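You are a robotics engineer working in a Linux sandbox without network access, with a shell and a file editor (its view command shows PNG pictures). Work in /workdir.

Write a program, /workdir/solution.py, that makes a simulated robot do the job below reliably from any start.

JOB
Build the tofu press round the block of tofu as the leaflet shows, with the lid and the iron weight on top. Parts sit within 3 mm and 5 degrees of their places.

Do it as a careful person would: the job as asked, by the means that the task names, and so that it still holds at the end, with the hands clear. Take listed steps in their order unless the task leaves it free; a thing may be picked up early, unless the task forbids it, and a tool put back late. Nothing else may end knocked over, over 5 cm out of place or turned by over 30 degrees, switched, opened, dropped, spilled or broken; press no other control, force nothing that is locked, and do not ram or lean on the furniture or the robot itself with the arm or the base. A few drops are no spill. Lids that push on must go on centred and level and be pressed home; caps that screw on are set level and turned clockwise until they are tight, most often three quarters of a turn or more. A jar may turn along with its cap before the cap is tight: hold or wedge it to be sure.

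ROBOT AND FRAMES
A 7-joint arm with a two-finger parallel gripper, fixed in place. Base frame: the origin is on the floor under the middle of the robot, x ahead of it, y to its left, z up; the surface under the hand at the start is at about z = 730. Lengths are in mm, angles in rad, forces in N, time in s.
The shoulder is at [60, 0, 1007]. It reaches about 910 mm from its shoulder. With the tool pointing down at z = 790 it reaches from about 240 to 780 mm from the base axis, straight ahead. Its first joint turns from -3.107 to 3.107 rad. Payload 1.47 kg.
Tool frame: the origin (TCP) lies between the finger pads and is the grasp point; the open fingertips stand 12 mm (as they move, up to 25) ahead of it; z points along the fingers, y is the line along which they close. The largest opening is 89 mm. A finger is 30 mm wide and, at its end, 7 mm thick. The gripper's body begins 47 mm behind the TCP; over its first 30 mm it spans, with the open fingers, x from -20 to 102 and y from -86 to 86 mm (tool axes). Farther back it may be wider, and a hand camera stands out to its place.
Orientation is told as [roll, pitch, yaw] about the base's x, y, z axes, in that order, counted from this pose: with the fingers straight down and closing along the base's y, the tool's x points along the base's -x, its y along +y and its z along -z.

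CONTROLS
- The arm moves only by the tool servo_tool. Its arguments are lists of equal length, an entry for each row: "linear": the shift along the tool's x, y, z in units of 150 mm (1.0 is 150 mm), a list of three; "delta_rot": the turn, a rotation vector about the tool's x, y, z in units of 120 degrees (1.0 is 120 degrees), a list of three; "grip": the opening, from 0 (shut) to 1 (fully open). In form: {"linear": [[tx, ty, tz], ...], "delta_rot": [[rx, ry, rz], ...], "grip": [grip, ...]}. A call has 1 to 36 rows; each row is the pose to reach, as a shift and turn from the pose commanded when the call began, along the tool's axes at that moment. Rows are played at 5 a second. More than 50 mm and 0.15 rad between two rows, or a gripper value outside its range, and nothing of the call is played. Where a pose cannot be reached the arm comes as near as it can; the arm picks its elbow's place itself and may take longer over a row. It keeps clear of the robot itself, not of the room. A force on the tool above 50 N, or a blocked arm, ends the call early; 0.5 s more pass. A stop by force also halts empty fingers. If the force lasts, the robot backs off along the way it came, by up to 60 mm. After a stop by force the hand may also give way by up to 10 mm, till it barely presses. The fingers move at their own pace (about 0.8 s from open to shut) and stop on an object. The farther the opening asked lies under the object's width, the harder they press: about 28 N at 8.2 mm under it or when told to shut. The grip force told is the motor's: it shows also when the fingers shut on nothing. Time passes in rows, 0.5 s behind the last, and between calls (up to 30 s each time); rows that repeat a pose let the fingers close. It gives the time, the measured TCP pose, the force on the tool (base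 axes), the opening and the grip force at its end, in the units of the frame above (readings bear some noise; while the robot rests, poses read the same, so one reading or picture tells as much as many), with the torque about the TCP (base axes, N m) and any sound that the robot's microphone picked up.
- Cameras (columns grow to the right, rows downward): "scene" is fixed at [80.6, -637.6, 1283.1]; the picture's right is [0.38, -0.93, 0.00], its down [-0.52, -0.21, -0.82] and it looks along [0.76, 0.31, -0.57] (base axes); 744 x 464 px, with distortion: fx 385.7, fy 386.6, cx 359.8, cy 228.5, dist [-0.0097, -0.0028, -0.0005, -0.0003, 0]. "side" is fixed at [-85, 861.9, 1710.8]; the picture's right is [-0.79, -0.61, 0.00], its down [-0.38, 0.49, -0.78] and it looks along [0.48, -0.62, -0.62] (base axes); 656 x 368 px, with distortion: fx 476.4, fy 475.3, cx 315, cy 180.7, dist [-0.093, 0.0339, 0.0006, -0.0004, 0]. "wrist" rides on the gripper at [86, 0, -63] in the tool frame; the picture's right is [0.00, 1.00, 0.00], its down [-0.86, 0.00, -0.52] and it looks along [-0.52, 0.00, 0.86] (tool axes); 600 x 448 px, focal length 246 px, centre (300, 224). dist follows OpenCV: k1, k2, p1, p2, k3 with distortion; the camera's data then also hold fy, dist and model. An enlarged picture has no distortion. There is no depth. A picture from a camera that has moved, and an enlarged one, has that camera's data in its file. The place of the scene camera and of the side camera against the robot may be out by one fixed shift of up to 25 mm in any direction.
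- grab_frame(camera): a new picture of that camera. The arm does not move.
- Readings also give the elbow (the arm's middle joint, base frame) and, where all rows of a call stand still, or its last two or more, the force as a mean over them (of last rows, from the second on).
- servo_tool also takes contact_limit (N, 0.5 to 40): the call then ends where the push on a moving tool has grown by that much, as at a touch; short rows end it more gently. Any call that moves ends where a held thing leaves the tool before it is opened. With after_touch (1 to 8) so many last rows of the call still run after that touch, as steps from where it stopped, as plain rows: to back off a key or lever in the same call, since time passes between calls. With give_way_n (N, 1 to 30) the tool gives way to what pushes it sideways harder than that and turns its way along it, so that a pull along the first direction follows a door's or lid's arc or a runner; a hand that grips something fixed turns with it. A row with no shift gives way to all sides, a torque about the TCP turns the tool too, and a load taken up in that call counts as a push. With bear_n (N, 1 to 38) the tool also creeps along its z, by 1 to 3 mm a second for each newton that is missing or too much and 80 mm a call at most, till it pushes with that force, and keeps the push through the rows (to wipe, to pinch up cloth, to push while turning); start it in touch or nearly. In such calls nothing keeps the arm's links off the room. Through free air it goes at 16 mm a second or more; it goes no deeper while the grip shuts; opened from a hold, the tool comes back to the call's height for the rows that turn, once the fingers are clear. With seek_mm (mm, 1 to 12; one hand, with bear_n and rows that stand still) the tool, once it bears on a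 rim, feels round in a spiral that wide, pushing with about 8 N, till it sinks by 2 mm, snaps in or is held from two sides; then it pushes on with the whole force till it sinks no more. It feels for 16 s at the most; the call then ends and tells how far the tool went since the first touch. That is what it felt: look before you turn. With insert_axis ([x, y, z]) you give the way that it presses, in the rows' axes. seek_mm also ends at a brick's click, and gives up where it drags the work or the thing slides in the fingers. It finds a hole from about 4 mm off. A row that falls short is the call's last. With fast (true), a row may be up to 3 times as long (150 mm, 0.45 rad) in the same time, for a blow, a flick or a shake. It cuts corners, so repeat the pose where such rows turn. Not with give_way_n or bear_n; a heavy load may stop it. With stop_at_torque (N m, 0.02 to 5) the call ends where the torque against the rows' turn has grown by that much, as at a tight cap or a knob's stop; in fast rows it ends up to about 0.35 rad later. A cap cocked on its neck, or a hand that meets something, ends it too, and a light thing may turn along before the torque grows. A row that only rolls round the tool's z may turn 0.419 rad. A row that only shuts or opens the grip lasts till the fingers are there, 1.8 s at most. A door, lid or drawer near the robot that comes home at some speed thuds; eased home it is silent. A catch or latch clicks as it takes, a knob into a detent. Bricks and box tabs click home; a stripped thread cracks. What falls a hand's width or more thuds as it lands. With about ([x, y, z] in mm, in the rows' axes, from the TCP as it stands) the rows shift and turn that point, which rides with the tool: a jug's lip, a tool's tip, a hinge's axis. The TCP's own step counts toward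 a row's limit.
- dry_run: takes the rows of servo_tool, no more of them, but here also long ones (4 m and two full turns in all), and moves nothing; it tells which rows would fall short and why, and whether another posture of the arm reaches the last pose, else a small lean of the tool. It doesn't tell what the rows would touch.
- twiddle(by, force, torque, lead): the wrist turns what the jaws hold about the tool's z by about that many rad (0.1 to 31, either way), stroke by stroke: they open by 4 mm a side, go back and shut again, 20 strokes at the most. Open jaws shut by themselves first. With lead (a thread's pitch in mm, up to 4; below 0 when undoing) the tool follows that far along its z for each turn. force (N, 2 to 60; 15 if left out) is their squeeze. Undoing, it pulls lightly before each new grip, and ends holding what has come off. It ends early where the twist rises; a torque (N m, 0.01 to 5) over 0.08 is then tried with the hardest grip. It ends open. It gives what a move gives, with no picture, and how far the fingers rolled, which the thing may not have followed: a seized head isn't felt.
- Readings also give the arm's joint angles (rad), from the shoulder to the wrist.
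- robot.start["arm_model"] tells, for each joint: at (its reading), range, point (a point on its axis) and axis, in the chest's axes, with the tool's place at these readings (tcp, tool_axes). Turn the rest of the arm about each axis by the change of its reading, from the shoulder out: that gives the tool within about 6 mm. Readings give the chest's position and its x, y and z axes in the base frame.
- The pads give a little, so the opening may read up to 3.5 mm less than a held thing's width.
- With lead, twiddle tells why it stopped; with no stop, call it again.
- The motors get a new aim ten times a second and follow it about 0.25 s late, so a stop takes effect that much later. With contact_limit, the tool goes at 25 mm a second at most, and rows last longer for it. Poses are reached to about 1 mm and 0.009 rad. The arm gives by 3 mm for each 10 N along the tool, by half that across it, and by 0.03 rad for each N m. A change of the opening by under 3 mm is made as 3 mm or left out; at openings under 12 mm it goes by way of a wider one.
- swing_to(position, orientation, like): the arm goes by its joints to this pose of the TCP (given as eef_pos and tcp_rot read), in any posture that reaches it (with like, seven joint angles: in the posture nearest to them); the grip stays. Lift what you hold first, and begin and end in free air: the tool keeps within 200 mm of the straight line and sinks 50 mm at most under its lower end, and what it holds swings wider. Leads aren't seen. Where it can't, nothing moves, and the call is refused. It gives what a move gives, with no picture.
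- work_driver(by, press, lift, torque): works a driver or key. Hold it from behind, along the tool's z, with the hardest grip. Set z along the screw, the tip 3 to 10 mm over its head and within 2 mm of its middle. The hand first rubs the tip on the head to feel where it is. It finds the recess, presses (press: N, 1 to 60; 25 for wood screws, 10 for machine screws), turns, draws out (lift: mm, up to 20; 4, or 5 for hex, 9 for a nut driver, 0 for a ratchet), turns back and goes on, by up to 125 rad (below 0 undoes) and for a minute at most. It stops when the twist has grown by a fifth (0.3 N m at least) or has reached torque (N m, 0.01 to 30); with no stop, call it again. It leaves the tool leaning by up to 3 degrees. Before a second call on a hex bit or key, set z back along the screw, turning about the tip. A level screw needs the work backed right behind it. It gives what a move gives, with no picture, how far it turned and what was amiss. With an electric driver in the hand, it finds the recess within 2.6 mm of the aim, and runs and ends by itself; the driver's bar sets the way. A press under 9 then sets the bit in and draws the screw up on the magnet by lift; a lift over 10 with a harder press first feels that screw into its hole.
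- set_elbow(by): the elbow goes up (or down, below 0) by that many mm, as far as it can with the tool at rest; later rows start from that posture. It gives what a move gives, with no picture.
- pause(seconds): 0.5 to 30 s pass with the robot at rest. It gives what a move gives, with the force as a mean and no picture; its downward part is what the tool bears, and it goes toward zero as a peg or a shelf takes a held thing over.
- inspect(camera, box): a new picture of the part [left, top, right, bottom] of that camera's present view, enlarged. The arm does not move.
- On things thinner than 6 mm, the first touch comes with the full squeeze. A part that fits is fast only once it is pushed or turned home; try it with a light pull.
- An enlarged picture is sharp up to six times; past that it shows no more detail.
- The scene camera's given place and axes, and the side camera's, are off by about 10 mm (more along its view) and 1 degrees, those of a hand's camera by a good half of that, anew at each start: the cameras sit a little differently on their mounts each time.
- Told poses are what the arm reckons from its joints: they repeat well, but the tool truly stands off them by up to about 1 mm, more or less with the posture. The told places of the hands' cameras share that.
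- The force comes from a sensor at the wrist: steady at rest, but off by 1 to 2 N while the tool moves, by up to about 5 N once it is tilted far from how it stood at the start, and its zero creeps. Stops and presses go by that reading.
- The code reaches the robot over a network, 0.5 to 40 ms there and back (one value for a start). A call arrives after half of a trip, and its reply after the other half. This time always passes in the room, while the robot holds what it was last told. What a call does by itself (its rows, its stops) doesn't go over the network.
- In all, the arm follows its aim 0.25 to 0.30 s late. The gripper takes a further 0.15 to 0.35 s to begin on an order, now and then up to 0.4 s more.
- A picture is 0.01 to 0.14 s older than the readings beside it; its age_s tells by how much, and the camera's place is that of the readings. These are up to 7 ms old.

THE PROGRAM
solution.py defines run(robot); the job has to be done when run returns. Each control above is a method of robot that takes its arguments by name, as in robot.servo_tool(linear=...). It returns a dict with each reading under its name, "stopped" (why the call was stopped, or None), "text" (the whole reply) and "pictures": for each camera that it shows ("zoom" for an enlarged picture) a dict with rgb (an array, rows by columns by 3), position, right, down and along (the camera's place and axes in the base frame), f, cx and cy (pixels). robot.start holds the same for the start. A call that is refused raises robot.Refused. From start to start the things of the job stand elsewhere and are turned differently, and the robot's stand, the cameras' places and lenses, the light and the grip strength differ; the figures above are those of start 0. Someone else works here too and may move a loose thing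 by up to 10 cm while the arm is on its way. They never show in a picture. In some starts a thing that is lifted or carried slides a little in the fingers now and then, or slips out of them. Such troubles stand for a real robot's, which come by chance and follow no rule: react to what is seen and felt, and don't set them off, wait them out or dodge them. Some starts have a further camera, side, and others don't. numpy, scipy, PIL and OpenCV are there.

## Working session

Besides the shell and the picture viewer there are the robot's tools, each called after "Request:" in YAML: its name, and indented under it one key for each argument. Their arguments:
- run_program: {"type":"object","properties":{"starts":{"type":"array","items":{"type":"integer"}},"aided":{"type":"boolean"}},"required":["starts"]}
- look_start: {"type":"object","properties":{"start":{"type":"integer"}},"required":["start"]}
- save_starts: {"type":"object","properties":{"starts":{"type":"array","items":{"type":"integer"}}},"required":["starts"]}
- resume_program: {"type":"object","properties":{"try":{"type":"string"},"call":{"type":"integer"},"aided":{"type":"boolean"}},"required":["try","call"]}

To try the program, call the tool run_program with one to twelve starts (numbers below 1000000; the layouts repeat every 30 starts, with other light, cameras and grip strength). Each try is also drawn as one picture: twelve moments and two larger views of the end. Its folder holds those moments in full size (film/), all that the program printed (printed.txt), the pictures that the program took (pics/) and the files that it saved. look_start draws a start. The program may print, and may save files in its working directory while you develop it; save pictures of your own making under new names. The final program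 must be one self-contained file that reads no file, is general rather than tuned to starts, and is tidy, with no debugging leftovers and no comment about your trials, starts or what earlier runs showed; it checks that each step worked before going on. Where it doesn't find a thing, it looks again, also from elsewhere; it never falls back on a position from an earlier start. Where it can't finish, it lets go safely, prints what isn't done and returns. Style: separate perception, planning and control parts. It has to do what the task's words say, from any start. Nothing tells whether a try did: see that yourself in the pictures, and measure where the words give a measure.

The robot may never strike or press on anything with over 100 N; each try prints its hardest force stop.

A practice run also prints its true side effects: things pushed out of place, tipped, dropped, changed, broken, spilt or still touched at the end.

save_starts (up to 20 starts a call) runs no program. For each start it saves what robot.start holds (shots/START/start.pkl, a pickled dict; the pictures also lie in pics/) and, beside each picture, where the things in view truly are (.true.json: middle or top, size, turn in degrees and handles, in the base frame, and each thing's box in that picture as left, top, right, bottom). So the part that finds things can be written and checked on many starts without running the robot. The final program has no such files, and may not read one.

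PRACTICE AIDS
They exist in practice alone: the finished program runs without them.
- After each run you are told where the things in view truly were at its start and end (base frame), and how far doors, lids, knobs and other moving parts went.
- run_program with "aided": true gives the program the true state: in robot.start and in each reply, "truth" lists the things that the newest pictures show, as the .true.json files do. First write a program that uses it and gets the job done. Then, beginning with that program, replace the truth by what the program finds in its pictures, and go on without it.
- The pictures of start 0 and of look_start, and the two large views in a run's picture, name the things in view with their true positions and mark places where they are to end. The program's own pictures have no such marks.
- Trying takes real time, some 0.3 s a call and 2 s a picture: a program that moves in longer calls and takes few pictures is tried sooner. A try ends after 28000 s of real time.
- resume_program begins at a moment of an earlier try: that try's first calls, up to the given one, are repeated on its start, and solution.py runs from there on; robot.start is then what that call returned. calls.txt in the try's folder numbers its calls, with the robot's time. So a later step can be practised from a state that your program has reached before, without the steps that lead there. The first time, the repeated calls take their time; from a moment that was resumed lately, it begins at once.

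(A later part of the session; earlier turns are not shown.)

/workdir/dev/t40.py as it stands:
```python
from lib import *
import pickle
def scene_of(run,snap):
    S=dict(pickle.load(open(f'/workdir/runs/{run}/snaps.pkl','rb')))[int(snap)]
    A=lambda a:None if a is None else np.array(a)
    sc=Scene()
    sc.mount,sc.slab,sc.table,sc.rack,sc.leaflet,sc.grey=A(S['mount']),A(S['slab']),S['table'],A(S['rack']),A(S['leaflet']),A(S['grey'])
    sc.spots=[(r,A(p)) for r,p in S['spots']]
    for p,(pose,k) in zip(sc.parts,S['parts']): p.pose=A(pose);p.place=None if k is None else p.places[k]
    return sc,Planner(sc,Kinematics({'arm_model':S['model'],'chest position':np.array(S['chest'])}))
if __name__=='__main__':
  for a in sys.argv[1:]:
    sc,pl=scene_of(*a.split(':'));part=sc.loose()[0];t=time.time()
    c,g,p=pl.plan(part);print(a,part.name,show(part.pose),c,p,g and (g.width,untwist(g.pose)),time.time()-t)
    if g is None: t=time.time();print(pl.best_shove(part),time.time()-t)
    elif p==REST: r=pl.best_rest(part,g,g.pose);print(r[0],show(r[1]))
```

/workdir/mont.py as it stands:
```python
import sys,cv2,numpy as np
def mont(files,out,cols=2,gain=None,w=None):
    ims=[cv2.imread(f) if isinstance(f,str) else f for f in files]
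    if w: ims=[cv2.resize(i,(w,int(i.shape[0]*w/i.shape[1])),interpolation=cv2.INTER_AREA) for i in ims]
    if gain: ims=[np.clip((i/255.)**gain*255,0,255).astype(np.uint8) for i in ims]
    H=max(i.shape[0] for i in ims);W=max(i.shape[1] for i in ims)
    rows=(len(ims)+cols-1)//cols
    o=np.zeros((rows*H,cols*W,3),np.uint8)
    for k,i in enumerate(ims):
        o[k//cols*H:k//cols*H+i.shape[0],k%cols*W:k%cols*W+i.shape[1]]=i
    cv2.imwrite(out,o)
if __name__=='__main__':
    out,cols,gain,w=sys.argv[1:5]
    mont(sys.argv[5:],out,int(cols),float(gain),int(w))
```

```bash
cd /workdir; cat parts/80_job.py
```

```text
# =============================================================================
# The job
# =============================================================================

SURVEY = ((-30, 90), (-330, 90), (-250, 270), (30, 270), (330, 270), (250, 90))
SLAB_VIEWS = ((90, -25, 290), (130, 10, 230), (180, 0, 290), (270, -25, 290), (270, 30, 270))
SURVEY_HEIGHT = 1100.0
CARRY_HEIGHT = 118.0
LOOKING_OPENING = 14.0
TOFU_SQUEEZE = 7.0
LIGHT_TOUCH = 2.0
MAX_MOVES = 60


class Job:
    def __init__(self, robot):
        self.arm = Arm(robot)
        self.scene = Scene()
        self.planner = Planner(self.scene, self.arm.kinematics)
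        self.surveyed = False
        self.part = self.grip = self.purpose = self.grasp = None
        self.holding, self.unloaded, self.mishaps = False, 0.0, 0

    # ---- moving

    def fingers_hold(self):
        """Whether the part is between the fingers. Tofu is held so lightly that its weight has to tell."""
        arm, width = self.arm, self.grip.width
        if self.part.shape is TOFU:
            return arm.reading["grasp_force"] > 0.8 or self.unloaded - arm.force[2] > 1.8
        return arm.reading["grasp_force"] > 1.5 and -5 < arm.width - width < 6

    def felt(self, stopped):
        """Follows the held part through a move, and notices when it is gone."""
        if self.holding:
            self.part.pose = self.arm.pose @ inverse(self.grasp)
            if not self.fingers_hold():
                self.arm.settle()
            if not self.fingers_hold():
                self.holding = False
                raise Trouble(f"the {self.part.name} slipped out of the fingers")
        return stopped

    def follow(self, path):
        stopped = self.felt(self.arm.follow(path))
        if stopped == FELL_SHORT:
            self.unfold()
        if stopped:
            raise Trouble(f"a move ended early ({stopped})")

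    def is_high(self):
        return self.arm.pose[2, 3] > self.scene.table + 220

    def unfold(self):
        """Brings a twisted arm back into its plain posture, high over the table. At a joint's end it rises bit by bit."""
        arm = self.arm
        for _ in range(40):
            path = self.planner.rise(arm.aim, max(SURVEY_HEIGHT - arm.pose[2, 3], 1))
            if self.felt(arm.follow(path, contact_limit=10.0)) != FELL_SHORT or self.is_high():
                break
            self.felt(arm.follow([raised(righted(arm.aim, 0.2), 4)], contact_limit=10.0))
        if self.is_high():
            outward = unit(arm.pose[:2, 3])
            arm.swing(tool_pose((*outward * 480, SURVEY_HEIGHT), np.arctan2(-outward[1], -outward[0])))
            self.felt(None)

    def go(self, target):
        path = self.planner.route(self.arm.aim, target, self.arm.opening, self.part if self.holding else None)
        if path is None:
            raise Trouble("there is no clear way")
        self.follow(path)

    def creep(self, target, limit):
        """A short straight move that ends at a touch. Returns whether there was one."""
        arm, before = self.arm, self.arm.force
        stopped = self.felt(arm.follow(arm.kinematics.path(arm.aim, target, 5), contact_limit=limit))
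        return bool(stopped) or np.linalg.norm(arm.force - before) > limit

    def rise(self, height):
        if height > 1:
            self.follow(self.planner.rise(self.arm.aim, height))

    # ---- looking

    def look(self, shape, pose, margin=12.0):
        return self.arm.close_up(shape.corners(pose), self.scene.mount, margin)

    def wide_view(self):
        view = self.arm.picture()
        if self.holding:
            view.load = self.part.shape.boxes(view.tool @ inverse(self.grasp), 4.0)
        return view

    def stand_back(self):
        """Rises for wide views. Empty fingers are then nearly shut, so that they hide the least."""
        self.rise(self.scene.table + 220 - self.arm.pose[2, 3])
        if not self.holding:
            self.arm.opening = LOOKING_OPENING

    def survey(self, nudge=0.0):
        """Wide views of the whole table."""
        arm, views = self.arm, []
        self.stand_back()
        self.follow(self.planner.rise(arm.aim, max(SURVEY_HEIGHT - arm.pose[2, 3], 1), 30))
        for y, yaw in SURVEY:
            pose = self.planner.within_reach(tool_pose((540 + nudge, y, SURVEY_HEIGHT - abs(nudge)), deg(yaw + nudge / 4)))
            if self.surveyed or not arm.swing(pose):
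                self.go(pose)
            self.surveyed = True
            views.append(self.wide_view())
        return views

    def views_round(self, pose, distance=340):
        """Three views of a place on the table, from different sides."""
        self.stand_back()
        point, views = np.array([pose[0, 3], max(pose[1, 3], RIGHT_LIMIT), self.scene.table + 40]), []
        for yaw in np.arctan2(point[1], point[0]) + deg([100, 180, 260]):
            self.go(self.planner.within_reach(view_pose(point, yaw, 0, distance, 0.5 if self.holding else 0.25)))
            views.append(self.wide_view())
        return views

    def calibrate(self):
        """Finds the slab, and with it the camera's mount. Returns the map of the table."""
        scene = self.scene
        for nudge in (0, 60, -60):
            wide_views, close_views = self.survey(nudge), []
            if scene.spot_slab(wide_views):
                for yaw, pitch, distance in SLAB_VIEWS:
                    self.go(self.planner.within_reach(view_pose(scene.slab[:3, 3], deg(yaw), deg(pitch), distance)))
                    close_views.append(self.look(SLAB, scene.slab, 25))
                if scene.calibrate(close_views, wide_views):
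                    return TableMap(wide_views, scene.mount)
        raise Stuck("the slab was not found")

    def search_on(self, views=()):
        """Surveys the table anew for as long as something has no known place. Views just taken are used too."""
        scene = self.scene
        for nudge in (60, -60, 0):
            if scene.missing():
                scene.find_missing(TableMap([*views, *self.survey(nudge)], scene.mount))
                views = ()
        if scene.missing():
            raise Stuck(f"the {scene.missing()[0]} was not found")

    def take_stock(self, pose):
        """Looks afresh at everything round a place where something went amiss."""
        scene, held = self.scene, self.part if self.holding else None
        views = self.views_round(pose)
        table_map = TableMap(views, scene.mount, area_round(pose, 250))
        scene.forget_moved(views, pose, held)
        scene.find_missing(table_map, margin=0.1)
        if not scene.press_lost:
            scene.forget_knocked(views)
        self.search_on(views)
        for part in scene.loose():
            if part is not held and part.shape is scene.loose()[0].shape:
                scene.adopt(part)

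    def sight(self, part, views):
        """Fits a loose part afresh; if it lies askew, to the earlier views as well."""
        views.append(self.look(part.shape, part.pose, 20))
        fit = self.scene.track(part, views[-1:])
        if fit.score < 0.55:
            raise Trouble(f"the {part.name} is not where it was")
        if tilt_of(fit.pose) > deg(10) and len(views) > 1:
            fit = self.scene.track(part, views, fit.pose, NEAR_REACHES)
        turned, part.pose = gap(part.pose, fit.pose)[1], fit.pose
        if turned > deg(90):
            raise Trouble(f"the {part.name} lies the other way up")

    def sight_held(self):
        """Finds how the part lies between the fingers. Returns whether it was made out."""
        part = self.part
        view = self.look(part.shape, part.pose)
        self.felt(None)
        fit = self.scene.track_held(part, view, self.grip)
        if fit is None or fit.score < 0.4:
            return False
        part.pose, self.grasp = fit.pose, inverse(fit.pose) @ view.tool
        return True

    def sight_press(self):
        """Fits the press afresh from where the hand is. Returns the views that show it, if there are any."""
        views = [self.look(SLAB, self.scene.slab)]
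        return views if self.scene.track_press(views) else []

    def sight_press_from_above(self):
        """From straight above, an error in height does not pass for one sideways."""
        scene = self.scene
        for _ in range(2):
            self.rise(scene.table + 150 - self.arm.pose[2, 3])
            self.go(self.planner.overhead_view())
            views = self.sight_press()
            if views:
                scene.track_slab(views)
                return views
            self.take_stock(scene.slab)
        return self.sight_press_from_round()

    def sight_press_from_round(self):
        views = self.views_round(self.scene.slab, 270)
        self.scene.track_press(views)
        self.scene.track_slab(views)
        return views

    # ---- taking and letting go

    def approach(self, part, grip):
        """Brings the open fingers round a part, looking at it on the way."""
        self.arm.opening, views = grip.opening, []
        for distance in (120, 50, 18)[:2 + grip.shallow]:
            self.go(self.planner.within_reach(backed(grip.tool(part), distance), 3))
            self.sight(part, views)
        if not self.arm.kinematics.reaches(grip.tool(part), 0.0):
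            raise Trouble(f"the {part.name} lies farther off than it seemed")
        if self.creep(grip.tool(part), 3.0) and gap(self.arm.pose, grip.tool(part))[0] > 3.5:
            raise Trouble(f"the fingers met something on their way to the {part.name}")

    def take(self):
        arm, part, grip = self.arm, self.part, self.grip
        part.failed_grips.append(grip.pose)
        self.approach(part, grip)
        self.unloaded = arm.force[2]
        if arm.grip(grip.width - TOFU_SQUEEZE if part.shape is TOFU else 0) or not self.fingers_hold():
            arm.grip(arm.opening)
        if not self.fingers_hold():
            arm.grip(grip.opening)
            raise Trouble(f"the {part.name} is not between the fingers")
        part.failed_grips.pop()
        part.pose, grip.settle = part.pose @ grip.settle, np.eye(4)
        self.holding, self.grasp, self.mishaps = True, inverse(part.pose) @ arm.pose, 0

    def lift(self):
        self.rise(self.scene.table + CARRY_HEIGHT - self.part.corners()[:, 2].min())
        self.sight_held()

    def release(self):
        """Opens the fingers and draws them back the way they came."""
        parting, self.holding, self.grip = self.grip.parting, False, None
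        self.arm.let_go(parting)
        self.creep(self.planner.within_reach(backed(self.arm.aim, 30), 1), 8.0)
        self.rise(45)

    def drag(self):
        """Slides the tofu nearer. Where it only shifts in the fingers, the move goes on."""
        arm = self.arm
        end = self.planner.best_drag(self.part, self.grip, self.grasp)[1]
        for _ in range(0 if end is None else 8):
            stopped = arm.follow(arm.kinematics.path(arm.aim, end, 8, inverse(self.grasp)), contact_limit=8.0)
            self.part.pose = arm.pose @ inverse(self.grasp)
            if not stopped or "left the tool" not in stopped or not self.fingers_hold():
                break
        self.release()

    def set_down(self):
        """Sets the held part on a bare spot of the table, from where it can be taken with a better grip."""
        rests = (self.planner.best_rest(self.part, self.grip, grasp)[1] for grasp in (self.grasp, self.grip.pose))
        rest = next((rest for rest in rests if rest is not None), None)
        if rest is None:
            raise Stuck(f"there is no place to set the {self.part.name} down")
        if self.arm.twisted:
            self.unfold()
        self.go(self.planner.within_reach(raised(rest, 90) @ self.grasp))
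        for height in (30, 8):
            self.sight_held()
            self.creep(raised(rest, height) @ self.grasp, 3.0)
        self.felt(self.arm.lower(self.arm.aim, 16, LIGHT_TOUCH))
        self.release()
        self.part.pose = rest
        if np.abs(rest[2, :3]).max() < 0.99:
            self.part.pose = None
            self.take_stock(rest)

    def rub(self, part, move):
        """Draws the shut fingertips over a part's upper face, so that it slides with them."""
        arm, tool = self.arm, self.planner.best_touch(part, move)[1]
        if tool is None:
            raise Stuck(f"the {part.name} cannot be reached")
        arm.opening, steps = 0, max(10, int(np.linalg.norm(move) / 4.2))
        self.go(raised(tool, 45))
        if not self.creep(tool, 3.0) or arm.pose[2, 3] < tool[2, 3] + 8:
            arm.lower(arm.aim, 12, LIGHT_TOUCH)
            arm.rub(np.outer(np.clip(np.arange(-4, steps + 3) / steps, 0, 1), move), 3.5)
        self.rise(50)

    def shove(self):
        """Slides a part that cannot be gripped where it lies into the open. Either way it is then looked for anew."""
        part, move = self.part, self.planner.best_shove(self.part)[1]
        part.shoves, self.mishaps = part.shoves + 1, 0
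        if part.shoves > 5:
            raise Stuck(f"the {part.name} cannot be gripped where it lies")
        if move is not None:
            self.rub(part, move)
            part.pose = shift(*move) @ part.pose
        expected, part.pose = part.pose, None
        self.take_stock(expected)

    # ---- building in

    def line_up(self, choice, height):
        """Holds the part at a height over its place, as the pictures of both show it."""
        for _ in range(4):
            if self.creep(raised(self.planner.goal(*choice), height) @ self.grasp, 3.0):
                return False
            if not (self.sight_held() and self.sight_press()):
                return False
            distance, angle = gap(self.part.pose, raised(self.planner.goal(*choice), height))
            if distance < 2.0 and angle < 0.012:
                return True
        return distance < 3.0 and angle < 0.025

    def seat(self, choice, beside):
        """Lowers the part till it bears, wiggling it if it catches, and looks whether it is home."""
        arm, part, goal, handling = self.arm, self.part, self.planner.goal(*choice), HANDLING[self.part.shape]
        foot = -Z * (SLOT_DEPTH if part.shape is SHORT else part.shape.size[2])
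        miss = carry(goal, foot) + beside - carry(part.pose, foot)
        top = rigid(arm.aim[:3, :3], arm.pose[:3, 3] + miss * (1, 1, 0))
        floor = top[2, 3] + miss[2] - handling.overshoot
        self.felt(arm.lower(top, top[2, 3] - floor, LIGHT_TOUCH))
        for radius in (1.8, 2.4):
            if part.shape is not TOFU and arm.pose[2, 3] > top[2, 3] - 11:
                self.felt(arm.wiggle(radius, 2.5))
        if part.shape in BOARDS or arm.pose[2, 3] > floor + 3:
            self.felt(arm.lower(arm.aim, max(arm.pose[2, 3] - floor, 1.5), handling.push))
        if part.shape in (LID, RING) and is_home(part.shape, part.pose, goal):
            return True
        return self.sight_held() and self.sight_press() and is_home(part.shape, part.pose, self.planner.goal(*choice))

    def insert(self):
        """Puts the held part into its place. Returns False if that cannot be done with this grip.

        A part that stays caught is tried again a little toward its lower side.
        """
        part, hovers, beside = self.part, HANDLING[self.part.shape].hovers, np.zeros(3)
        for _ in range(5):
            choice = self.planner.best_place(part, self.grip, self.grasp)[1]
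            if choice is None:
                break
            self.go(self.planner.within_reach(raised(self.planner.goal(*choice), hovers[0] + 25) @ self.grasp, 3))
            if not self.sight_press():
                self.take_stock(self.scene.slab)
            elif all(self.line_up(choice, height) for height in hovers):
                if self.seat(choice, beside):
                    self.release()
                    return True
                if part.shape is not TOFU and tilt_of(part.pose) > deg(1):
                    beside += 1.3 * unit(part.pose[:3, 2] * (1, 1, 0))
            self.lift()
        return False

    def check(self, part):
        """Looks whether the part that was let go sits in its place; if in doubt, from other sides too."""
        scene = self.scene
        views = self.sight_press_from_above() if part.shape in (LID, RING) else self.sight_press()
        if not scene.confirm(part, views) and not scene.confirm(part, views + self.sight_press_from_round()):
            part.misfits += 1
            raise Trouble(f"the {part.name} does not sit in its place")

    def sight_tofu(self):
        """Looks straight down into the press; if in doubt, from other sides too. Returns the tofu's miss."""
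        views = self.sight_press_from_above()
        miss = self.scene.tofu_miss(views)
        return self.scene.tofu_miss(views + self.sight_press_from_round()) if miss is None else miss

    def centre_tofu(self):
        """Sees to it that the tofu lies in the middle, clear of where the boards go down.

        It gives a little before it follows the fingers; how much, each nudge tells.
        """
        tofu, give, way = self.scene.tofu, 2.8, NONE
        for allowed in (1.7, 1.2, 1.4, 1.6, 1.8, 2.2, 2.6):
            miss = self.sight_tofu()
            if miss is None:
                tofu.place = tofu.pose = None
                raise Trouble("the tofu is no longer on the slab")
            if np.linalg.norm(miss) < allowed:
                return
            give, way = np.clip(give - 0.8 * miss @ way, 1.0, 6.0), -unit(miss)
            self.rub(tofu, give * way - miss)
        raise Trouble("the tofu is not in the middle")

    def inspect_press(self):
        """A last look from all sides, with the hand clear."""
        scene, views = self.scene, self.sight_press_from_round()
        for part in (*scene.boards, scene.ring):
            if not (scene.track_seated(part, views) and is_home(part.shape, part.pose, scene.slab @ part.place, 1.35)):
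                part.place = None
                raise Stuck(f"the {part.name} has left its place")

    # ---- the order of work

    def choose(self):
        """The next part in the leaflet's order, and how to grip it; of two like boards, the easier one."""
        loose = self.scene.loose()
        plans = [(*self.planner.plan(part), part) for part in loose if part.shape is loose[0].shape]
        _, self.grip, self.purpose, self.part = min(plans, key=lambda plan: plan[0])

    def move(self):
        """Takes the next part, unless one is still in the fingers, and brings it a step on."""
        if not self.holding:
            if self.arm.twisted:
                self.unfold()
            self.search_on()
            if self.scene.tofu_shows():
                self.centre_tofu()
            self.choose()
            if self.purpose == SHOVE or (self.mishaps >= 4 and self.planner.best_shove(self.part)[1] is not None):
                self.shove()
                return
            self.take()
        if self.purpose == DRAG:
            self.drag()
            return
        self.lift()
        if self.purpose == INSERT and self.mishaps < 4 and self.insert():
            self.check(self.part)
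        else:
            self.purpose = REST
            self.set_down()

    def draw_back(self):
        """Frees the fingers of whatever is still between them."""
        arm = self.arm
        if self.grip and arm.opening < self.grip.parting:
            arm.grip(min(max(self.grip.parting, arm.width + 10), FULL_OPENING))
        self.creep(self.planner.within_reach(backed(arm.aim, 40), 1), 10.0)

    def recover(self):
        """After a mishap with empty fingers: draws back and finds out where things are now."""
        self.draw_back()
        self.take_stock(self.scene.slab if self.part.pose is None else self.part.pose)

    def explore(self):
        scene = self.scene
        table_map = self.calibrate()
        scene.spots = table_map.bare_spots(scene.table, scene.grey)
        scene.find_missing(table_map)
        self.search_on()

    def build(self):
        unsure = False
        for _ in range(MAX_MOVES):
            try:
                if unsure:
                    self.recover()
                    unsure = False
                if not self.scene.loose():
                    self.inspect_press()
                    return
                self.move()
            except Trouble as trouble:
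                print(f"Trying again: {trouble}.")
                self.mishaps += 1
                unsure = not self.holding
        raise Stuck("too many tries failed")

    def give_up(self):
        """Leaves the hand empty and clear of the table."""
        arm = self.arm
        with contextlib.suppress(Trouble, Stuck):
            if self.holding and self.purpose != DRAG:
                self.lift()
                self.set_down()
        with contextlib.suppress(Trouble):
            if self.holding:
                arm.follow(arm.kinematics.path(arm.aim, raised(arm.aim, -350), 5), contact_limit=3.0)
                self.release()
            self.draw_back()
            arm.follow(self.planner.rise(arm.aim, 100))


def run(robot):
    job = Job(robot)
    try:
        job.explore()
        job.build()
        print("Done: the press is built, with the lid and the weight on top.")
    except (Stuck, Trouble) as reason:
        job.give_up()
        print(f"Not done, because {reason}. Not in place:", ", ".join(part.name for part in job.scene.loose()))
```

```bash
cd /workdir; cat dev/t53.py dev/lib.py; cat dev/hook.py; ls runs | tail -15; ls runs/061_start126 runs/061_start126/* | head -60
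```

```text
from t40 import *
run=sys.argv[1];snap=int(sys.argv[2]);a,b=int(sys.argv[3]),int(sys.argv[4]);which=[int(x) for x in sys.argv[5].split(',')]
P,F=load2(run)
sc,pl=scene_of(run,snap)
views=[p['view'] for p in P if a<=p['n']<=b and not p['zoom']]
print(len(views),[p['n'] for p in P if a-30<=p['n']<=b+30 and not p['zoom']])
for t in [p for p in P if p['n']<=b][-1]['truth']:
    if 'board' in t['name']: print({k:t.get(k) for k in ('name','centre','yaw','tilt','foot_top_z')})
c=sc.parts[which[0]].pose
for k in which: sc.parts[k].pose=None
tm=TableMap(views,sc.mount,area_round(c,250))
for k in which:
    part=sc.parts[k];t=time.time()
    for rest,fits in zip(['place']+list(RESTS[part.shape])+['wood'],sc.fits_of(part,tm)):
        ms=[(sc.merit(part,f,views),f) for f in fits]
        if ms:
            m,f=max(ms,key=lambda x:x[0]);print('   ',rest,'%.2f %.2f n%.0f'%(m,f.score,f.seen),middle_of(part.shape,f.pose),show(f.pose),'%.1f'%(time.time()-t))
    t=time.time();sc.find_part(part,tm,0.1 if len(views)<6 else 0);print(part.name,'%.1fs'%(time.time()-t),part.pose is not None and (middle_of(part.shape,part.pose),show(part.pose)))
import glob,pickle,sys,time
for _f in sorted(glob.glob('/workdir/parts/[1-6]*.py')): exec(compile(open(_f).read(),_f,'exec'))
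from mont import mont
np.set_printoptions(precision=3,suppress=True,linewidth=200)
def draw(view,mount,items,blockers=(),k=1,gam=.7):
    im=cv2.resize((255*(view.rgb[...,::-1]/255.)**gam).astype(np.uint8),None,fx=k,fy=k,interpolation=cv2.INTER_CUBIC)
    for shape,pose in items:
        e=Edges(view,mount,shape,pose,blockers)
        if len(e)<1: continue
        e.search(1.5);m,s=e.misses(mount,pose,1.2)
        for p,q in zip(e.pixels,s):
            cv2.circle(im,tuple(np.round(((p+.5)*k-.5)*16).astype(int).tolist()),16,(255,0,0) if q>.5 else (0,0,255),-1,cv2.LINE_AA,4)
    return im
def show(T): return '[%.2f %.2f %.2f] yaw %.2f tilt %.2f'%(*T[:3,3],np.degrees(yaw_of(T)),np.degrees(tilt_of(T)))
def edge_stats(shape,pose,views,mount,blockers=()):
    """mean outward miss per straight edge group"""
    out={}
    for v in views:
        e=Edges(v,mount,shape,pose,blockers)
        if len(e)<6: continue
        e.search(2);m,s=e.misses(mount,pose,1.0);J=e.jacobian(mount,pose)[:,:3]
        for p,mm,ss,j in zip(e.points,m,s,J):
            if ss<.2: continue
            i=np.argmin(np.linalg.norm(shape.samples[:,:3]-p,axis=1));t=abs(shape.samples[i,3:6]);q=abs(shape.samples[i,:3])
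            if max(t)>.99999 and shape is not RING and np.hypot(*q[:2])>12:
                ax=int(np.argmax(t));key=tuple('*' if a==ax else round(float(q[a]),1) for a in range(3));d=np.sign(p)*(np.arange(3)!=ax)*[1,1,0]
            else: key=('r',round(float(np.hypot(*q[:2])),1),round(float(q[2]),1) if t[2]<.5 else '*');d=p*[1,1,0]
            out.setdefault(key,[]).append(mm*np.sign(j@d))
    for k,v in sorted(out.items(),key=str): print('   ',k,len(v),'%.2f +- %.2f'%(np.median(v),np.std(v)))
def load(run):
    L=pickle.load(open(glob.glob(f'/workdir/runs/{run}/log.pkl')[-1],'rb'))
    for l in L:
        l['pic']['rgb']=cv2.imdecode(l['pic'].pop('png'),1);l['view']=View(l['pic'],l['width'])
    return L
def truths(L):
    T={}
    for l in L:
        g={}
        for t in l['truth'] or []: g.setdefault(t['name'].split()[0],[]).append(t)
        for k,v in g.items():
            if len(v)>len(T.get(k,[])): T[k]=v
    return T
def truepose(t): return level(t['centre'][0],t['centre'][1],t['foot_top_z'][1],deg(t['yaw']))
def load2(run):
    D=pickle.load(open(glob.glob(f'/workdir/runs/{run}/log.pkl')[-1],'rb'))
    for l in D['pics']:
        l['pic']['rgb']=cv2.imdecode(l['pic'].pop('png'),1);l['view']=View(l['pic'],l['width'])
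    S={s.name:s for s in (SLAB,TOFU,LONG,SHORT,LID,RING,LEAFLET)}
    for f in D['fits']:
        f['V']=[D['pics'][i]['view'] for i in f['views']]
        if f['samples'] is None: f['shape']=S[f['name']]
        else: s=Shape(f['name'],1,1,1);s.samples=f['samples'];s.solids=f['solids'];f['shape']=s
    return D['pics'],D['fits']


# ---- development only
import pickle,time,traceback,sys
np.set_printoptions(precision=2,suppress=True,linewidth=220)
_J=[];_LOG=[];_PICS=[];_FITS=[]
def L(*a): _LOG.append(' '.join(str(x) for x in a))
def show(T): return '[%.2f %.2f %.2f] yaw %.2f tilt %.2f'%(*T[:3,3],np.degrees(yaw_of(T)),np.degrees(tilt_of(T)))
def tw(T):
    s=untwist(T);return '(%.2f %.2f %.2f | %.2f %.2f %.2f)'%(*s[:3],*np.degrees(s[3:]))
class Rec:
    def __init__(s,robot): s.r=robot;s.start=robot.start;s.Refused=robot.Refused;s.n=0;s.width=robot.start['width'];s.truth=None;s.known={}
    def __getattr__(s,name):
        def f(**kw):
            r=getattr(s.r,name)(**kw);s.n+=1;s.width=r.get('width',s.width)
            if name in('servo_tool','swing_to'):
                t=r['text'];snd=[l for l in t.split('\n') if 'sound' in l.lower() or 'heard' in l.lower()]
                L('   #%d %s rows %d %s t%.1f pos %s F %s w %.1f gf %.1f %s %s'%(s.n,name[:5],len(kw.get('grip',[])),{k:v for k,v in kw.items() if k not in('linear','delta_rot','grip','position','orientation','like','insert_axis')} or '',r['time_s'],np.array(r['eef_pos']),np.array(r['ft_force']),r['width'],r['grasp_force'],r['stopped'] or '',snd or ''));_J.append((s.n,*r['joint angles'],*r['eef_pos'],*r['elbow']))
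            for p in (r.get('pictures') or {}).values():
                q={k:v for k,v in p.items() if k!='rgb'};q['png']=cv2.imencode('.png',p['rgb'])[1]
                _PICS.append(dict(tag='',n=s.n,pic=q,width=s.width,zoom=name=='inspect',truth=r.get('truth')));s.truth=r.get('truth')
            if name in('grab_frame','inspect'):
                for t in r.get('truth') or []:
                    k=s.known.setdefault(t['name'],[])
                    if k and min(np.linalg.norm(np.array(t['centre'])-c) for c in k)>6: L('   TRUTH',t['name'],t['centre'],t.get('yaw'),'tilt',t.get('tilt'))
                    k.append(t['centre'])
            return r
        return f
_vi=View.__init__
def _v(self,p,o): _vi(self,p,o);self.idx=len(_PICS)-1
View.__init__=_v
_fs=fit_shape
def fit_shape(shape,guess,views,mount,freedom,blockers=(),*a,**k):
    f=_fs(shape,guess,views,mount,freedom,blockers,*a,**k)
    who=sys._getframe(1).f_code.co_name
    _FITS.append(dict(name=shape.name,samples=None if shape in (SLAB,TOFU,LONG,SHORT,LID,RING,LEAFLET) else shape.samples.astype('f4'),solids=shape.solids,guess=guess,pose=f.pose,mount=f.mount,views=[v.idx for v in views],blockers=list(blockers),freedom=freedom,score=f.score,who=who,a=a,k=k))
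    if who=='track_slab': _FITS[-1]['who']='alone'
    if who=='track_held' and freedom is not UNMOVED and getattr(_fs,'last',-9)==views[0].idx and f.score<=_fs.best+.02: return f
    _fs.last=views[0].idx;_fs.best=f.score
    if who=='<listcomp>': who='astray'
    if who not in('search','sight_slab') or f.score>.45:
        tr=''
        for t in (_PICS[views[-1].idx]['truth'] or []) if len(views)<3 else []:
            if (shape.name.split()[0] in t['name'] and 'plate' not in t['name'] or shape.name=='press' and 'slab' in t['name']) and np.hypot(*(np.array(t['centre'][:2])-f.pose[:2,3]))<25: tr='true %s %s top %s'%(t['centre'],t.get('yaw'),t['foot_top_z'][1])
        L('  fit%d %s %s sc %.2f n %.0f %s d %s %s'%(len(_FITS)-1,who,shape.name,f.score,f.seen,show(f.pose),tw(inverse(guess)@f.pose),tr))
    return f
def _wrap(name):
    g=getattr(Job,name)
    def h(self,*a,**k):
        L('>',name,self.part.name if self.part else '',*([self.purpose,'w%.1f'%self.grip.width,'grasp '+tw(self.grip.pose@rigid(TOOL_DOWN))+tw(self.grip.settle),'spare %.0f'%self.arm.kinematics.spare_reach(self.grip.tool(self.part)),show(self.part.pose)] if name=='take' else []))
        try: return g(self,*a,**k)
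        except (Trouble,Stuck) as e: L('! Trouble in',name,e);raise
    setattr(Job,name,h)
for _n in [n for n in vars(Job) if not n.startswith('_') and callable(vars(Job)[n]) and n not in('felt','is_high','follow','go','look','sight_held','sight_press','sight','build','explore','creep','rise','stand_back','line_up','choose','approach','release','fingers_hold','move','lift','wide_view','search_on','sight_tofu','sight_press_from_above','sight_press_from_round','centre_tofu')]: _wrap(_n)
_home=is_home
def is_home(shape,pose,goal,*a):
    r=_home(shape,pose,goal,*a)
    if gap(pose,goal)[0]<30: L('  HOME',sys._getframe(1).f_code.co_name,shape.name,r,tw(inverse(goal@shift(z=-shape.size[2]/2))@facing(pose,goal)@shift(z=-shape.size[2]/2)))
    return r
_tm=Scene.tofu_miss
def _tmm(self,views):
    r=_tm(self,views);t={t['name']:t['centre'] for t in _PICS[-1]['truth'] or []}
    L('  TOFU',r,np.array(t['firm tofu block'][:2])-t['grooved stone slab'][:2] if 'firm tofu block' in t and 'grooved stone slab' in t else '');return r
Scene.tofu_miss=_tmm
_SNAPS=[]
_mv=Job.move
def _move(self):
    sc=self.scene;lit=lambda a:None if a is None else np.asarray(a).tolist()
    if not self.holding:
        _SNAPS.append((self.arm.robot.n,dict(mount=lit(sc.mount),table=float(sc.table),slab=lit(sc.slab),rack=lit(sc.rack),leaflet=lit(sc.leaflet),grey=lit(sc.grey),spots=[(float(r),lit(p)) for r,p in sc.spots],
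          parts=[(lit(p.pose),None if p.place is None else [q is p.place for q in p.places].index(True)) for p in sc.parts],model=self.arm.robot.start['arm_model'],chest=lit(self.arm.robot.start['chest position']),opening=float(self.arm.opening))))
        L('SNAP',self.arm.robot.n)
    return _mv(self)
Job.move=_move
_play=Arm.play
def _p(self,poses,*a,**k):
    r=_play(self,poses,*a,**k);_LOG[-1]+=' err '+tw(inverse(poses[-1])@self.pose);return r
Arm.play=_p
_run=run
def run(robot):
    t0=time.time()
    try: _run(Rec(robot))
    except Exception: L(traceback.format_exc());print(traceback.format_exc()[-600:])
    finally:
        L('real',time.time()-t0);open('log.txt','w').write('\n'.join(_LOG));pickle.dump(dict(pics=_PICS,fits=_FITS),open('log.pkl','wb'));np.save('joints.npy',np.array(_J));pickle.dump(_SNAPS,open('snaps.pkl','wb'))
058_start107
059_start121
060_start124
060_start125
060_start126
060_start127
060_start128
060_start129
060_start130
060_start131
060_start132
060_start133
061_start126
062_start127
063_start121
runs/061_start126/calls.txt
runs/061_start126/film.png
runs/061_start126/log.pkl
runs/061_start126/log.txt
runs/061_start126/printed.txt
runs/061_start126/snaps.pkl
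runs/061_start126/solution.py

runs/061_start126:
calls.txt
film
film.png
log.pkl
log.txt
pics
printed.txt
snaps.pkl
solution.py

runs/061_start126/film:
00_0s.png
01_35s.png
02_104s.png
03_154s.png
04_219s.png
05_316s.png
06_491s.png
07_711s.png
08_944s.png
09_1134s.png
10_1396s.png
11_1573s.png

runs/061_start126/pics:
256_wrist.json
256_wrist.png
258_wrist.json
258_wrist.png
261_wrist.json
261_wrist.png
264_wrist.json
264_wrist.png
268_wrist.json
268_wrist.png
272_zoom.json
272_zoom.png
276_zoom.json
276_zoom.png
279_zoom.json
279_zoom.png
282_zoom.json
282_zoom.png
287_zoom.json
287_zoom.png
290_zoom.json
290_zoom.png
294_zoom.json
294_zoom.png
306_zoom.json
306_zoom.png
```

```bash
cd /workdir; grep -n "SNAP\|^>\|^!" runs/061_start126/log.txt | head -70; cat dev/t40.py; cat parts/40_find.py
```

```text
1:> take_stock long board
2:> views_round long board
33:SNAP 9
40:> take long board rest w17.6 grasp (-76.20 22.20 -17.50 | -69.28 -69.28 -69.28)(0.00 0.00 0.00 | 0.00 0.00 0.00) spare 29 [668.16 224.58 753.74] yaw -91.03 tilt 89.77
54:> set_down long board
67:SNAP 39
68:> unfold long board
77:> take long board rest w17.6 grasp (-76.20 25.48 -13.93 | -35.18 -35.18 -84.92)(0.00 0.00 0.00 | 0.00 0.00 0.00) spare 37 [390.00 311.00 733.88] yaw 0.00 tilt 90.00
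92:> set_down long board
93:> unfold long board
95:! Trouble in unfold the long board slipped out of the fingers
96:! Trouble in set_down the long board slipped out of the fingers
97:> recover long board
98:> draw_back long board
101:> take_stock long board
102:> views_round long board
123:SNAP 72
130:> take long board rest w17.6 grasp (-76.20 25.99 -15.10 | -39.04 -39.04 -83.72)(0.00 0.00 0.00 | 0.00 0.00 0.00) spare 33 [377.33 320.41 734.45] yaw -8.63 tilt 89.19
145:> set_down long board
146:> unfold long board
150:! Trouble in set_down the long board slipped out of the fingers
151:> recover long board
152:> draw_back long board
155:> take_stock long board
156:> views_round long board
260:> survey long board
405:SNAP 128
406:> shove long board
407:> rub long board
413:> take_stock long board
414:> views_round long board
596:> survey long board
736:> survey long board
918:SNAP 185
919:> shove long board
920:> rub long board
926:> take_stock long board
927:> views_round long board
1109:> survey long board
1249:> survey long board
1431:SNAP 242
1432:> shove long board
1433:> rub long board
1439:> take_stock long board
1440:> views_round long board
1622:> survey long board
1762:> survey long board
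1945:> survey long board
2131:SNAP 320
2132:> shove long board
2133:> rub long board
2139:> take_stock long board
2140:> views_round long board
2321:> survey long board
2461:> survey long board
2645:> survey long board
2828:! Trouble in take_stock the long board was not found
2829:! Trouble in shove the long board was not found
2830:> give_up long board
2831:> draw_back long board
from lib import *
import pickle
def scene_of(run,snap):
    S=dict(pickle.load(open(f'/workdir/runs/{run}/snaps.pkl','rb')))[int(snap)]
    A=lambda a:None if a is None else np.array(a)
    sc=Scene()
    sc.mount,sc.slab,sc.table,sc.rack,sc.leaflet,sc.grey=A(S['mount']),A(S['slab']),S['table'],A(S['rack']),A(S['leaflet']),A(S['grey'])
    sc.spots=[(r,A(p)) for r,p in S['spots']]
    for p,(pose,k) in zip(sc.parts,S['parts']): p.pose=A(pose);p.place=None if k is None else p.places[k]
    return sc,Planner(sc,Kinematics({'arm_model':S['model'],'chest position':np.array(S['chest'])}))
if __name__=='__main__':
  for a in sys.argv[1:]:
    sc,pl=scene_of(*a.split(':'));part=sc.loose()[0];t=time.time()
    c,g,p=pl.plan(part);print(a,part.name,show(part.pose),c,p,g and (g.width,untwist(g.pose)),time.time()-t)
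    if g is None: t=time.time();print(pl.best_shove(part),time.time()-t)
    elif p==REST: r=pl.best_rest(part,g,g.pose);print(r[0],show(r[1]))

# =============================================================================
# Perception: searching the table for a part
# =============================================================================

WORK_AREA = ((220.0, 1000.0), (-620.0, 660.0))
RIGHT_LIMIT = -330.0


class TableMap:
    """Edge directions of several views, laid onto level planes over the table."""

    CELL, LAYER = 2.5, 8.0
    DIRECTIONS = 24

    def __init__(self, views, mount, area=WORK_AREA):
        self.views, self.mount = views, mount
        self.xs, self.ys = (np.arange(low, high, self.CELL) for low, high in area)
        self.planes = {}

    def grid(self, z):
        return np.stack(np.meshgrid(self.xs, self.ys, [z], indexing="ij"), -1)[:, :, 0]

    def plane(self, z):
        """For each direction, how clearly the views show an edge that is brighter that way."""
        if z not in self.planes:
            grid = self.grid(z)
            total = np.zeros((self.DIRECTIONS,) + grid.shape[:2], np.float32)
            count = np.full(grid.shape[:2], 0.5, np.float32)
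            for view in self.views:
                self.add_view(view, grid, total, count)
            self.planes[z] = (255 * total / count).astype(np.uint8)
        return self.planes[z]

    def add_view(self, view, grid, total, count):
        pixels, depth = view.project(self.mount, grid)
        eye = (view.tool @ self.mount)[:3, 3]
        steep = unit(eye - grid)[..., 2]
        valid = view.inside(pixels, 3) & (depth > 40) & (steep > 0.45)
        coarse = grid[::4, ::4]
        covered = hidden(coarse.reshape(-1, 3), eye, view.covers(3.0))
        valid &= ~np.kron(covered.reshape(coarse.shape[:2]), np.ones((4, 4), bool))[:len(self.xs), :len(self.ys)]
        if not valid.any():
            return
        sigma = 0.8 if np.median(depth[valid]) / view.f > 0.4 * self.CELL else 2.0
        image = np.log(view.colours(pixels, sigma) + 15)
        dx, dy = (cv2.Sobel(image, cv2.CV_32F, j, 1 - j, scale=0.25) for j in (0, 1))
        power = np.sum(dx ** 2 + dy ** 2, axis=2)
        weight = (valid * steep ** 2).astype(np.float32)
        strength = power / (power + 0.15 ** 2)
        angle = np.arctan2(dy @ np.float32([1, 0.3, 0]), dx @ np.float32([1, 0.3, 0]))
        bins = np.round(angle * self.DIRECTIONS / (2 * np.pi)).astype(int) % self.DIRECTIONS
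        layers = np.zeros_like(total)
        np.put_along_axis(layers, bins[None], (strength * valid)[None], 0)
        layers = np.maximum(layers, 0.8 * np.maximum(np.roll(layers, 1, 0), np.roll(layers, -1, 0)))
        for layer, sums in zip(layers, total):
            sums += cv2.GaussianBlur(cv2.dilate(layer, np.ones((2, 2))), (0, 0), 0.8) * weight
        count += weight

    def bare_spots(self, table, grey, count=6):
        """The roomiest places within easy reach, where the green table top shows no edges, as (room, point)."""
        grid = self.grid(table)[::4, ::4]
        votes = np.hstack([values_at(grid.reshape(-1, 3), view, self.mount, table_mask(view, grey)) for view in self.views])
        green = np.nansum(votes, axis=1) > 0.5 * np.isfinite(votes).sum(1)
        green = ndimage.median_filter(green.reshape(grid.shape[:2]), 3)
        edges = ndimage.maximum_filter(self.plane(table).max(0), 4)[::4, ::4] > 70
        room = ndimage.distance_transform_edt(np.pad(green & ~edges, 1))[1:-1, 1:-1]
        room *= 4 * self.CELL * (np.abs(np.hypot(grid[..., 0], grid[..., 1]) - 510) < 110) * (grid[..., 1] > RIGHT_LIMIT)
        spots = []
        for _ in range(count):
            best = np.unravel_index(np.argmax(room), room.shape)
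            spots.append((room[best], grid[best]))
            room = room * (np.linalg.norm(grid - grid[best], axis=2) > 110)
        return spots

    def candidates(self, shape, rest, sweep, count):
        """The best few poses of a shape that lies like `rest`, turned by up to `sweep`.

        The edges of its upper faces are matched, each on the plane nearest to it.
        """
        point = carry(rest, shape.samples[:, :3])
        tangent, first, second, bright = (shape.samples[:, i:i + 3] @ rest[:3, :3].T for i in range(3, 15, 3))
        radius, tone = shape.samples[:, 15], shape.samples[:, 18]
        outward = unit(np.cross(Z, tangent))
        outward *= np.sign(dots(outward, first + second))[:, None]
        point = point + (outward + Z) * radius[:, None] * 0.8
        polar = bright.any(1) | (tone != 0)
        bright = np.where(bright.any(1)[:, None], bright, -outward * np.where(tone < 0, -1, 1)[:, None])
        z = TABLE_Z + 2 + np.round((point[:, 2] - TABLE_Z - 2) / self.LAYER) * self.LAYER
        usable = (np.maximum(first[:, 2], second[:, 2]) > 0.5) & (np.abs(tangent[:, 2]) < 0.6)
        usable &= np.hypot(bright[:, 0], bright[:, 1]) > 0.5
        usable[usable] = ~hidden(point[usable], rest[:3, 3] + 1000 * Z, shape.boxes(rest, -1.3))
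        cells = np.round(np.c_[point[:, :2] / 8, bright[:, :2]])[usable]
        chosen = np.flatnonzero(usable)[np.unique(cells, axis=0, return_index=True)[1]]

        extent = np.hypot(point[chosen, 0], point[chosen, 1]).max()
        pad = int(extent / self.CELL) + 2
        planes = {h: np.pad(self.plane(h), ((0, 0), (pad, pad), (pad, pad))) for h in set(z[chosen])}
        best = np.zeros((len(self.xs), len(self.ys)), np.uint32)
        best_yaw = np.zeros(best.shape)
        for yaw in np.linspace(0, sweep, max(1, int(sweep * extent / 5)), endpoint=False):
            spin = rotation(Z * yaw)
            steps = np.round(point[chosen] @ spin.T / self.CELL).astype(int) + pad
            facing = (np.arctan2(bright[chosen, 1], bright[chosen, 0]) + yaw) * self.DIRECTIONS / (2 * np.pi)
            score = np.zeros_like(best)
            for (i, j, _), k, n in zip(steps, np.round(facing).astype(int), chosen):
                for flip in (0,) if polar[n] else (0, self.DIRECTIONS // 2):
                    score += planes[z[n]][(k + flip) % self.DIRECTIONS, i:i + len(self.xs), j:j + len(self.ys)]
            best_yaw[score > best] = yaw
            best = np.maximum(best, score)
        peaks = np.argwhere((best == ndimage.maximum_filter(best, 13)) & (best > 0))
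        peaks = sorted(map(tuple, peaks), key=lambda p: best[p], reverse=True)[:count]
        return [level(self.xs[i], self.ys[j], 0, best_yaw[i, j]) @ rest for i, j in peaks]


class WoodMap:
    """Where several views show bare wood that no known thing accounts for.

    It proposes poses for a wooden plate that may have fallen in any way.
    """

    TRIES, KEPT, ROUNDS = 3000, 100, 14

    def __init__(self, table_map, grey, known):
        self.table_map, self.views, self.mount = table_map, table_map.views, table_map.mount
        self.votes = [self.pixel_votes(view, grey, known) for view in self.views]
        self.random = np.random.default_rng(0)

    def pixel_votes(self, view, grey, known):
        """1 for new wood, -1 for no wood, and 0 where the view cannot tell."""
        votes = np.where(looks_like_wood(*tints(view, grey).reshape(-1, 3).T), 1.0, -1.0)
        pixels = np.stack(np.meshgrid(*(np.arange(0, n, COARSE) for n in view.size)), -1)
        camera = view.tool @ self.mount
        rays = np.c_[(pixels.reshape(-1, 2) - view.centre) / view.f, np.ones(len(votes))] @ camera[:3, :3].T
        eye = camera[:3, 3]
        ground = eye + rays * ((TABLE_Z - eye[2]) / np.minimum(rays[:, 2], -0.01))[:, None]
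        off_table = np.any([np.abs(ground[:, k] - np.mean(span)) > np.ptp(span) / 2 for k, span in enumerate(WORK_AREA)], 0)
        wood = np.flatnonzero(votes > 0)
        votes[wood[off_table[wood] | hidden(ground[wood], eye, known)]] = 0
        votes[hidden(ground, eye, view.covers(3.0))] = 0
        return np.pad(votes.reshape(pixels.shape[:2]), 1)

    def point_votes(self, points):
        """For each view, its votes on these points, and the solid angle of a unit area there as a vector."""
        for view, votes in zip(self.views, self.votes):
            cells = np.clip(view.project(self.mount, points)[0] / COARSE + 1.5, 0, np.array(votes.shape[::-1]) - 1)
            column, row = np.moveaxis(cells.astype(int), -1, 0)
            sight = (view.tool @ self.mount)[:3, 3] - points
            yield (np.where(points[..., 2] > TABLE_Z - 4, votes[row, column], -1),
                   sight / np.linalg.norm(sight, axis=-1, keepdims=True) ** 3)

    def seeds(self, count):
        """The middles of the largest clouds of points that look like new wood from all sides."""
        grid = np.stack([self.table_map.grid(TABLE_Z + height)[::2, ::2] for height in range(5, 150, 10)])
        cloud = np.maximum(sum(votes for votes, _ in self.point_votes(grid)) - 1, 0)
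        cloud = ndimage.gaussian_filter(cloud, (1.5, 4, 4), mode="constant")
        peaks = np.argwhere((cloud == ndimage.maximum_filter(cloud, (30, 13, 13))) & (cloud > 0.1 * cloud.max() + 0.01))
        return [grid[peak] for peak in sorted(map(tuple, peaks), key=lambda peak: -cloud[peak])[:count]]

    def coverage(self, size, turns, middles):
        """For each pose of a plate, how much new wood its outline covers, less what it covers that is none."""
        points, normals = [], []
        for axis, side in itertools.product(range(3), (-1, 1)):
            counts = np.where(np.arange(3) == axis, 1, np.ceil(size / 16)).astype(int)
            cells = np.array(list(np.ndindex(*counts)))
            face = ((cells + self.random.random(cells.shape)) / counts - 0.5) * size
            face[:, axis] = side * size[axis] / 2
            points.append(face)
            normals.append(np.tile(np.eye(3)[axis] * side * size.prod() / size[axis] / len(face), (len(face), 1)))
        points, normals = (np.vstack(rows) @ turns.transpose(0, 2, 1) for rows in (points, normals))
        return sum((votes * np.maximum((normals * sight).sum(-1), 0)).sum(1)
                   for votes, sight in self.point_votes(points + middles[:, None]))

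    def candidates(self, shape, count=3):
        """Poses found by random search round each seed, in ever smaller steps."""
        for seed in self.seeds(count):
            turns = Rotation.random(self.TRIES, self.random).as_matrix()
            middles = seed + self.random.normal(0, 12, (self.TRIES, 3))
            for scale in 0.8 ** np.arange(self.ROUNDS):
                order = np.argsort(-self.coverage(shape.size, turns, middles))[:self.KEPT]
                best = rigid(turns[order[0]], middles[order[0]])
                parents = np.resize(order, self.TRIES // 2)
                steps = self.random.normal(0, scale, (len(parents), 6)) * (np.arange(len(parents)) >= self.KEPT)[:, None]
                turns = Rotation.from_rotvec(0.25 * steps[:, :3]).as_matrix() @ turns[parents]
                middles = middles[parents] + 12 * steps[:, 3:]
            for flip in (0, np.pi):
                yield best @ turn(X, flip) @ shift(z=shape.size[2] / 2)
```

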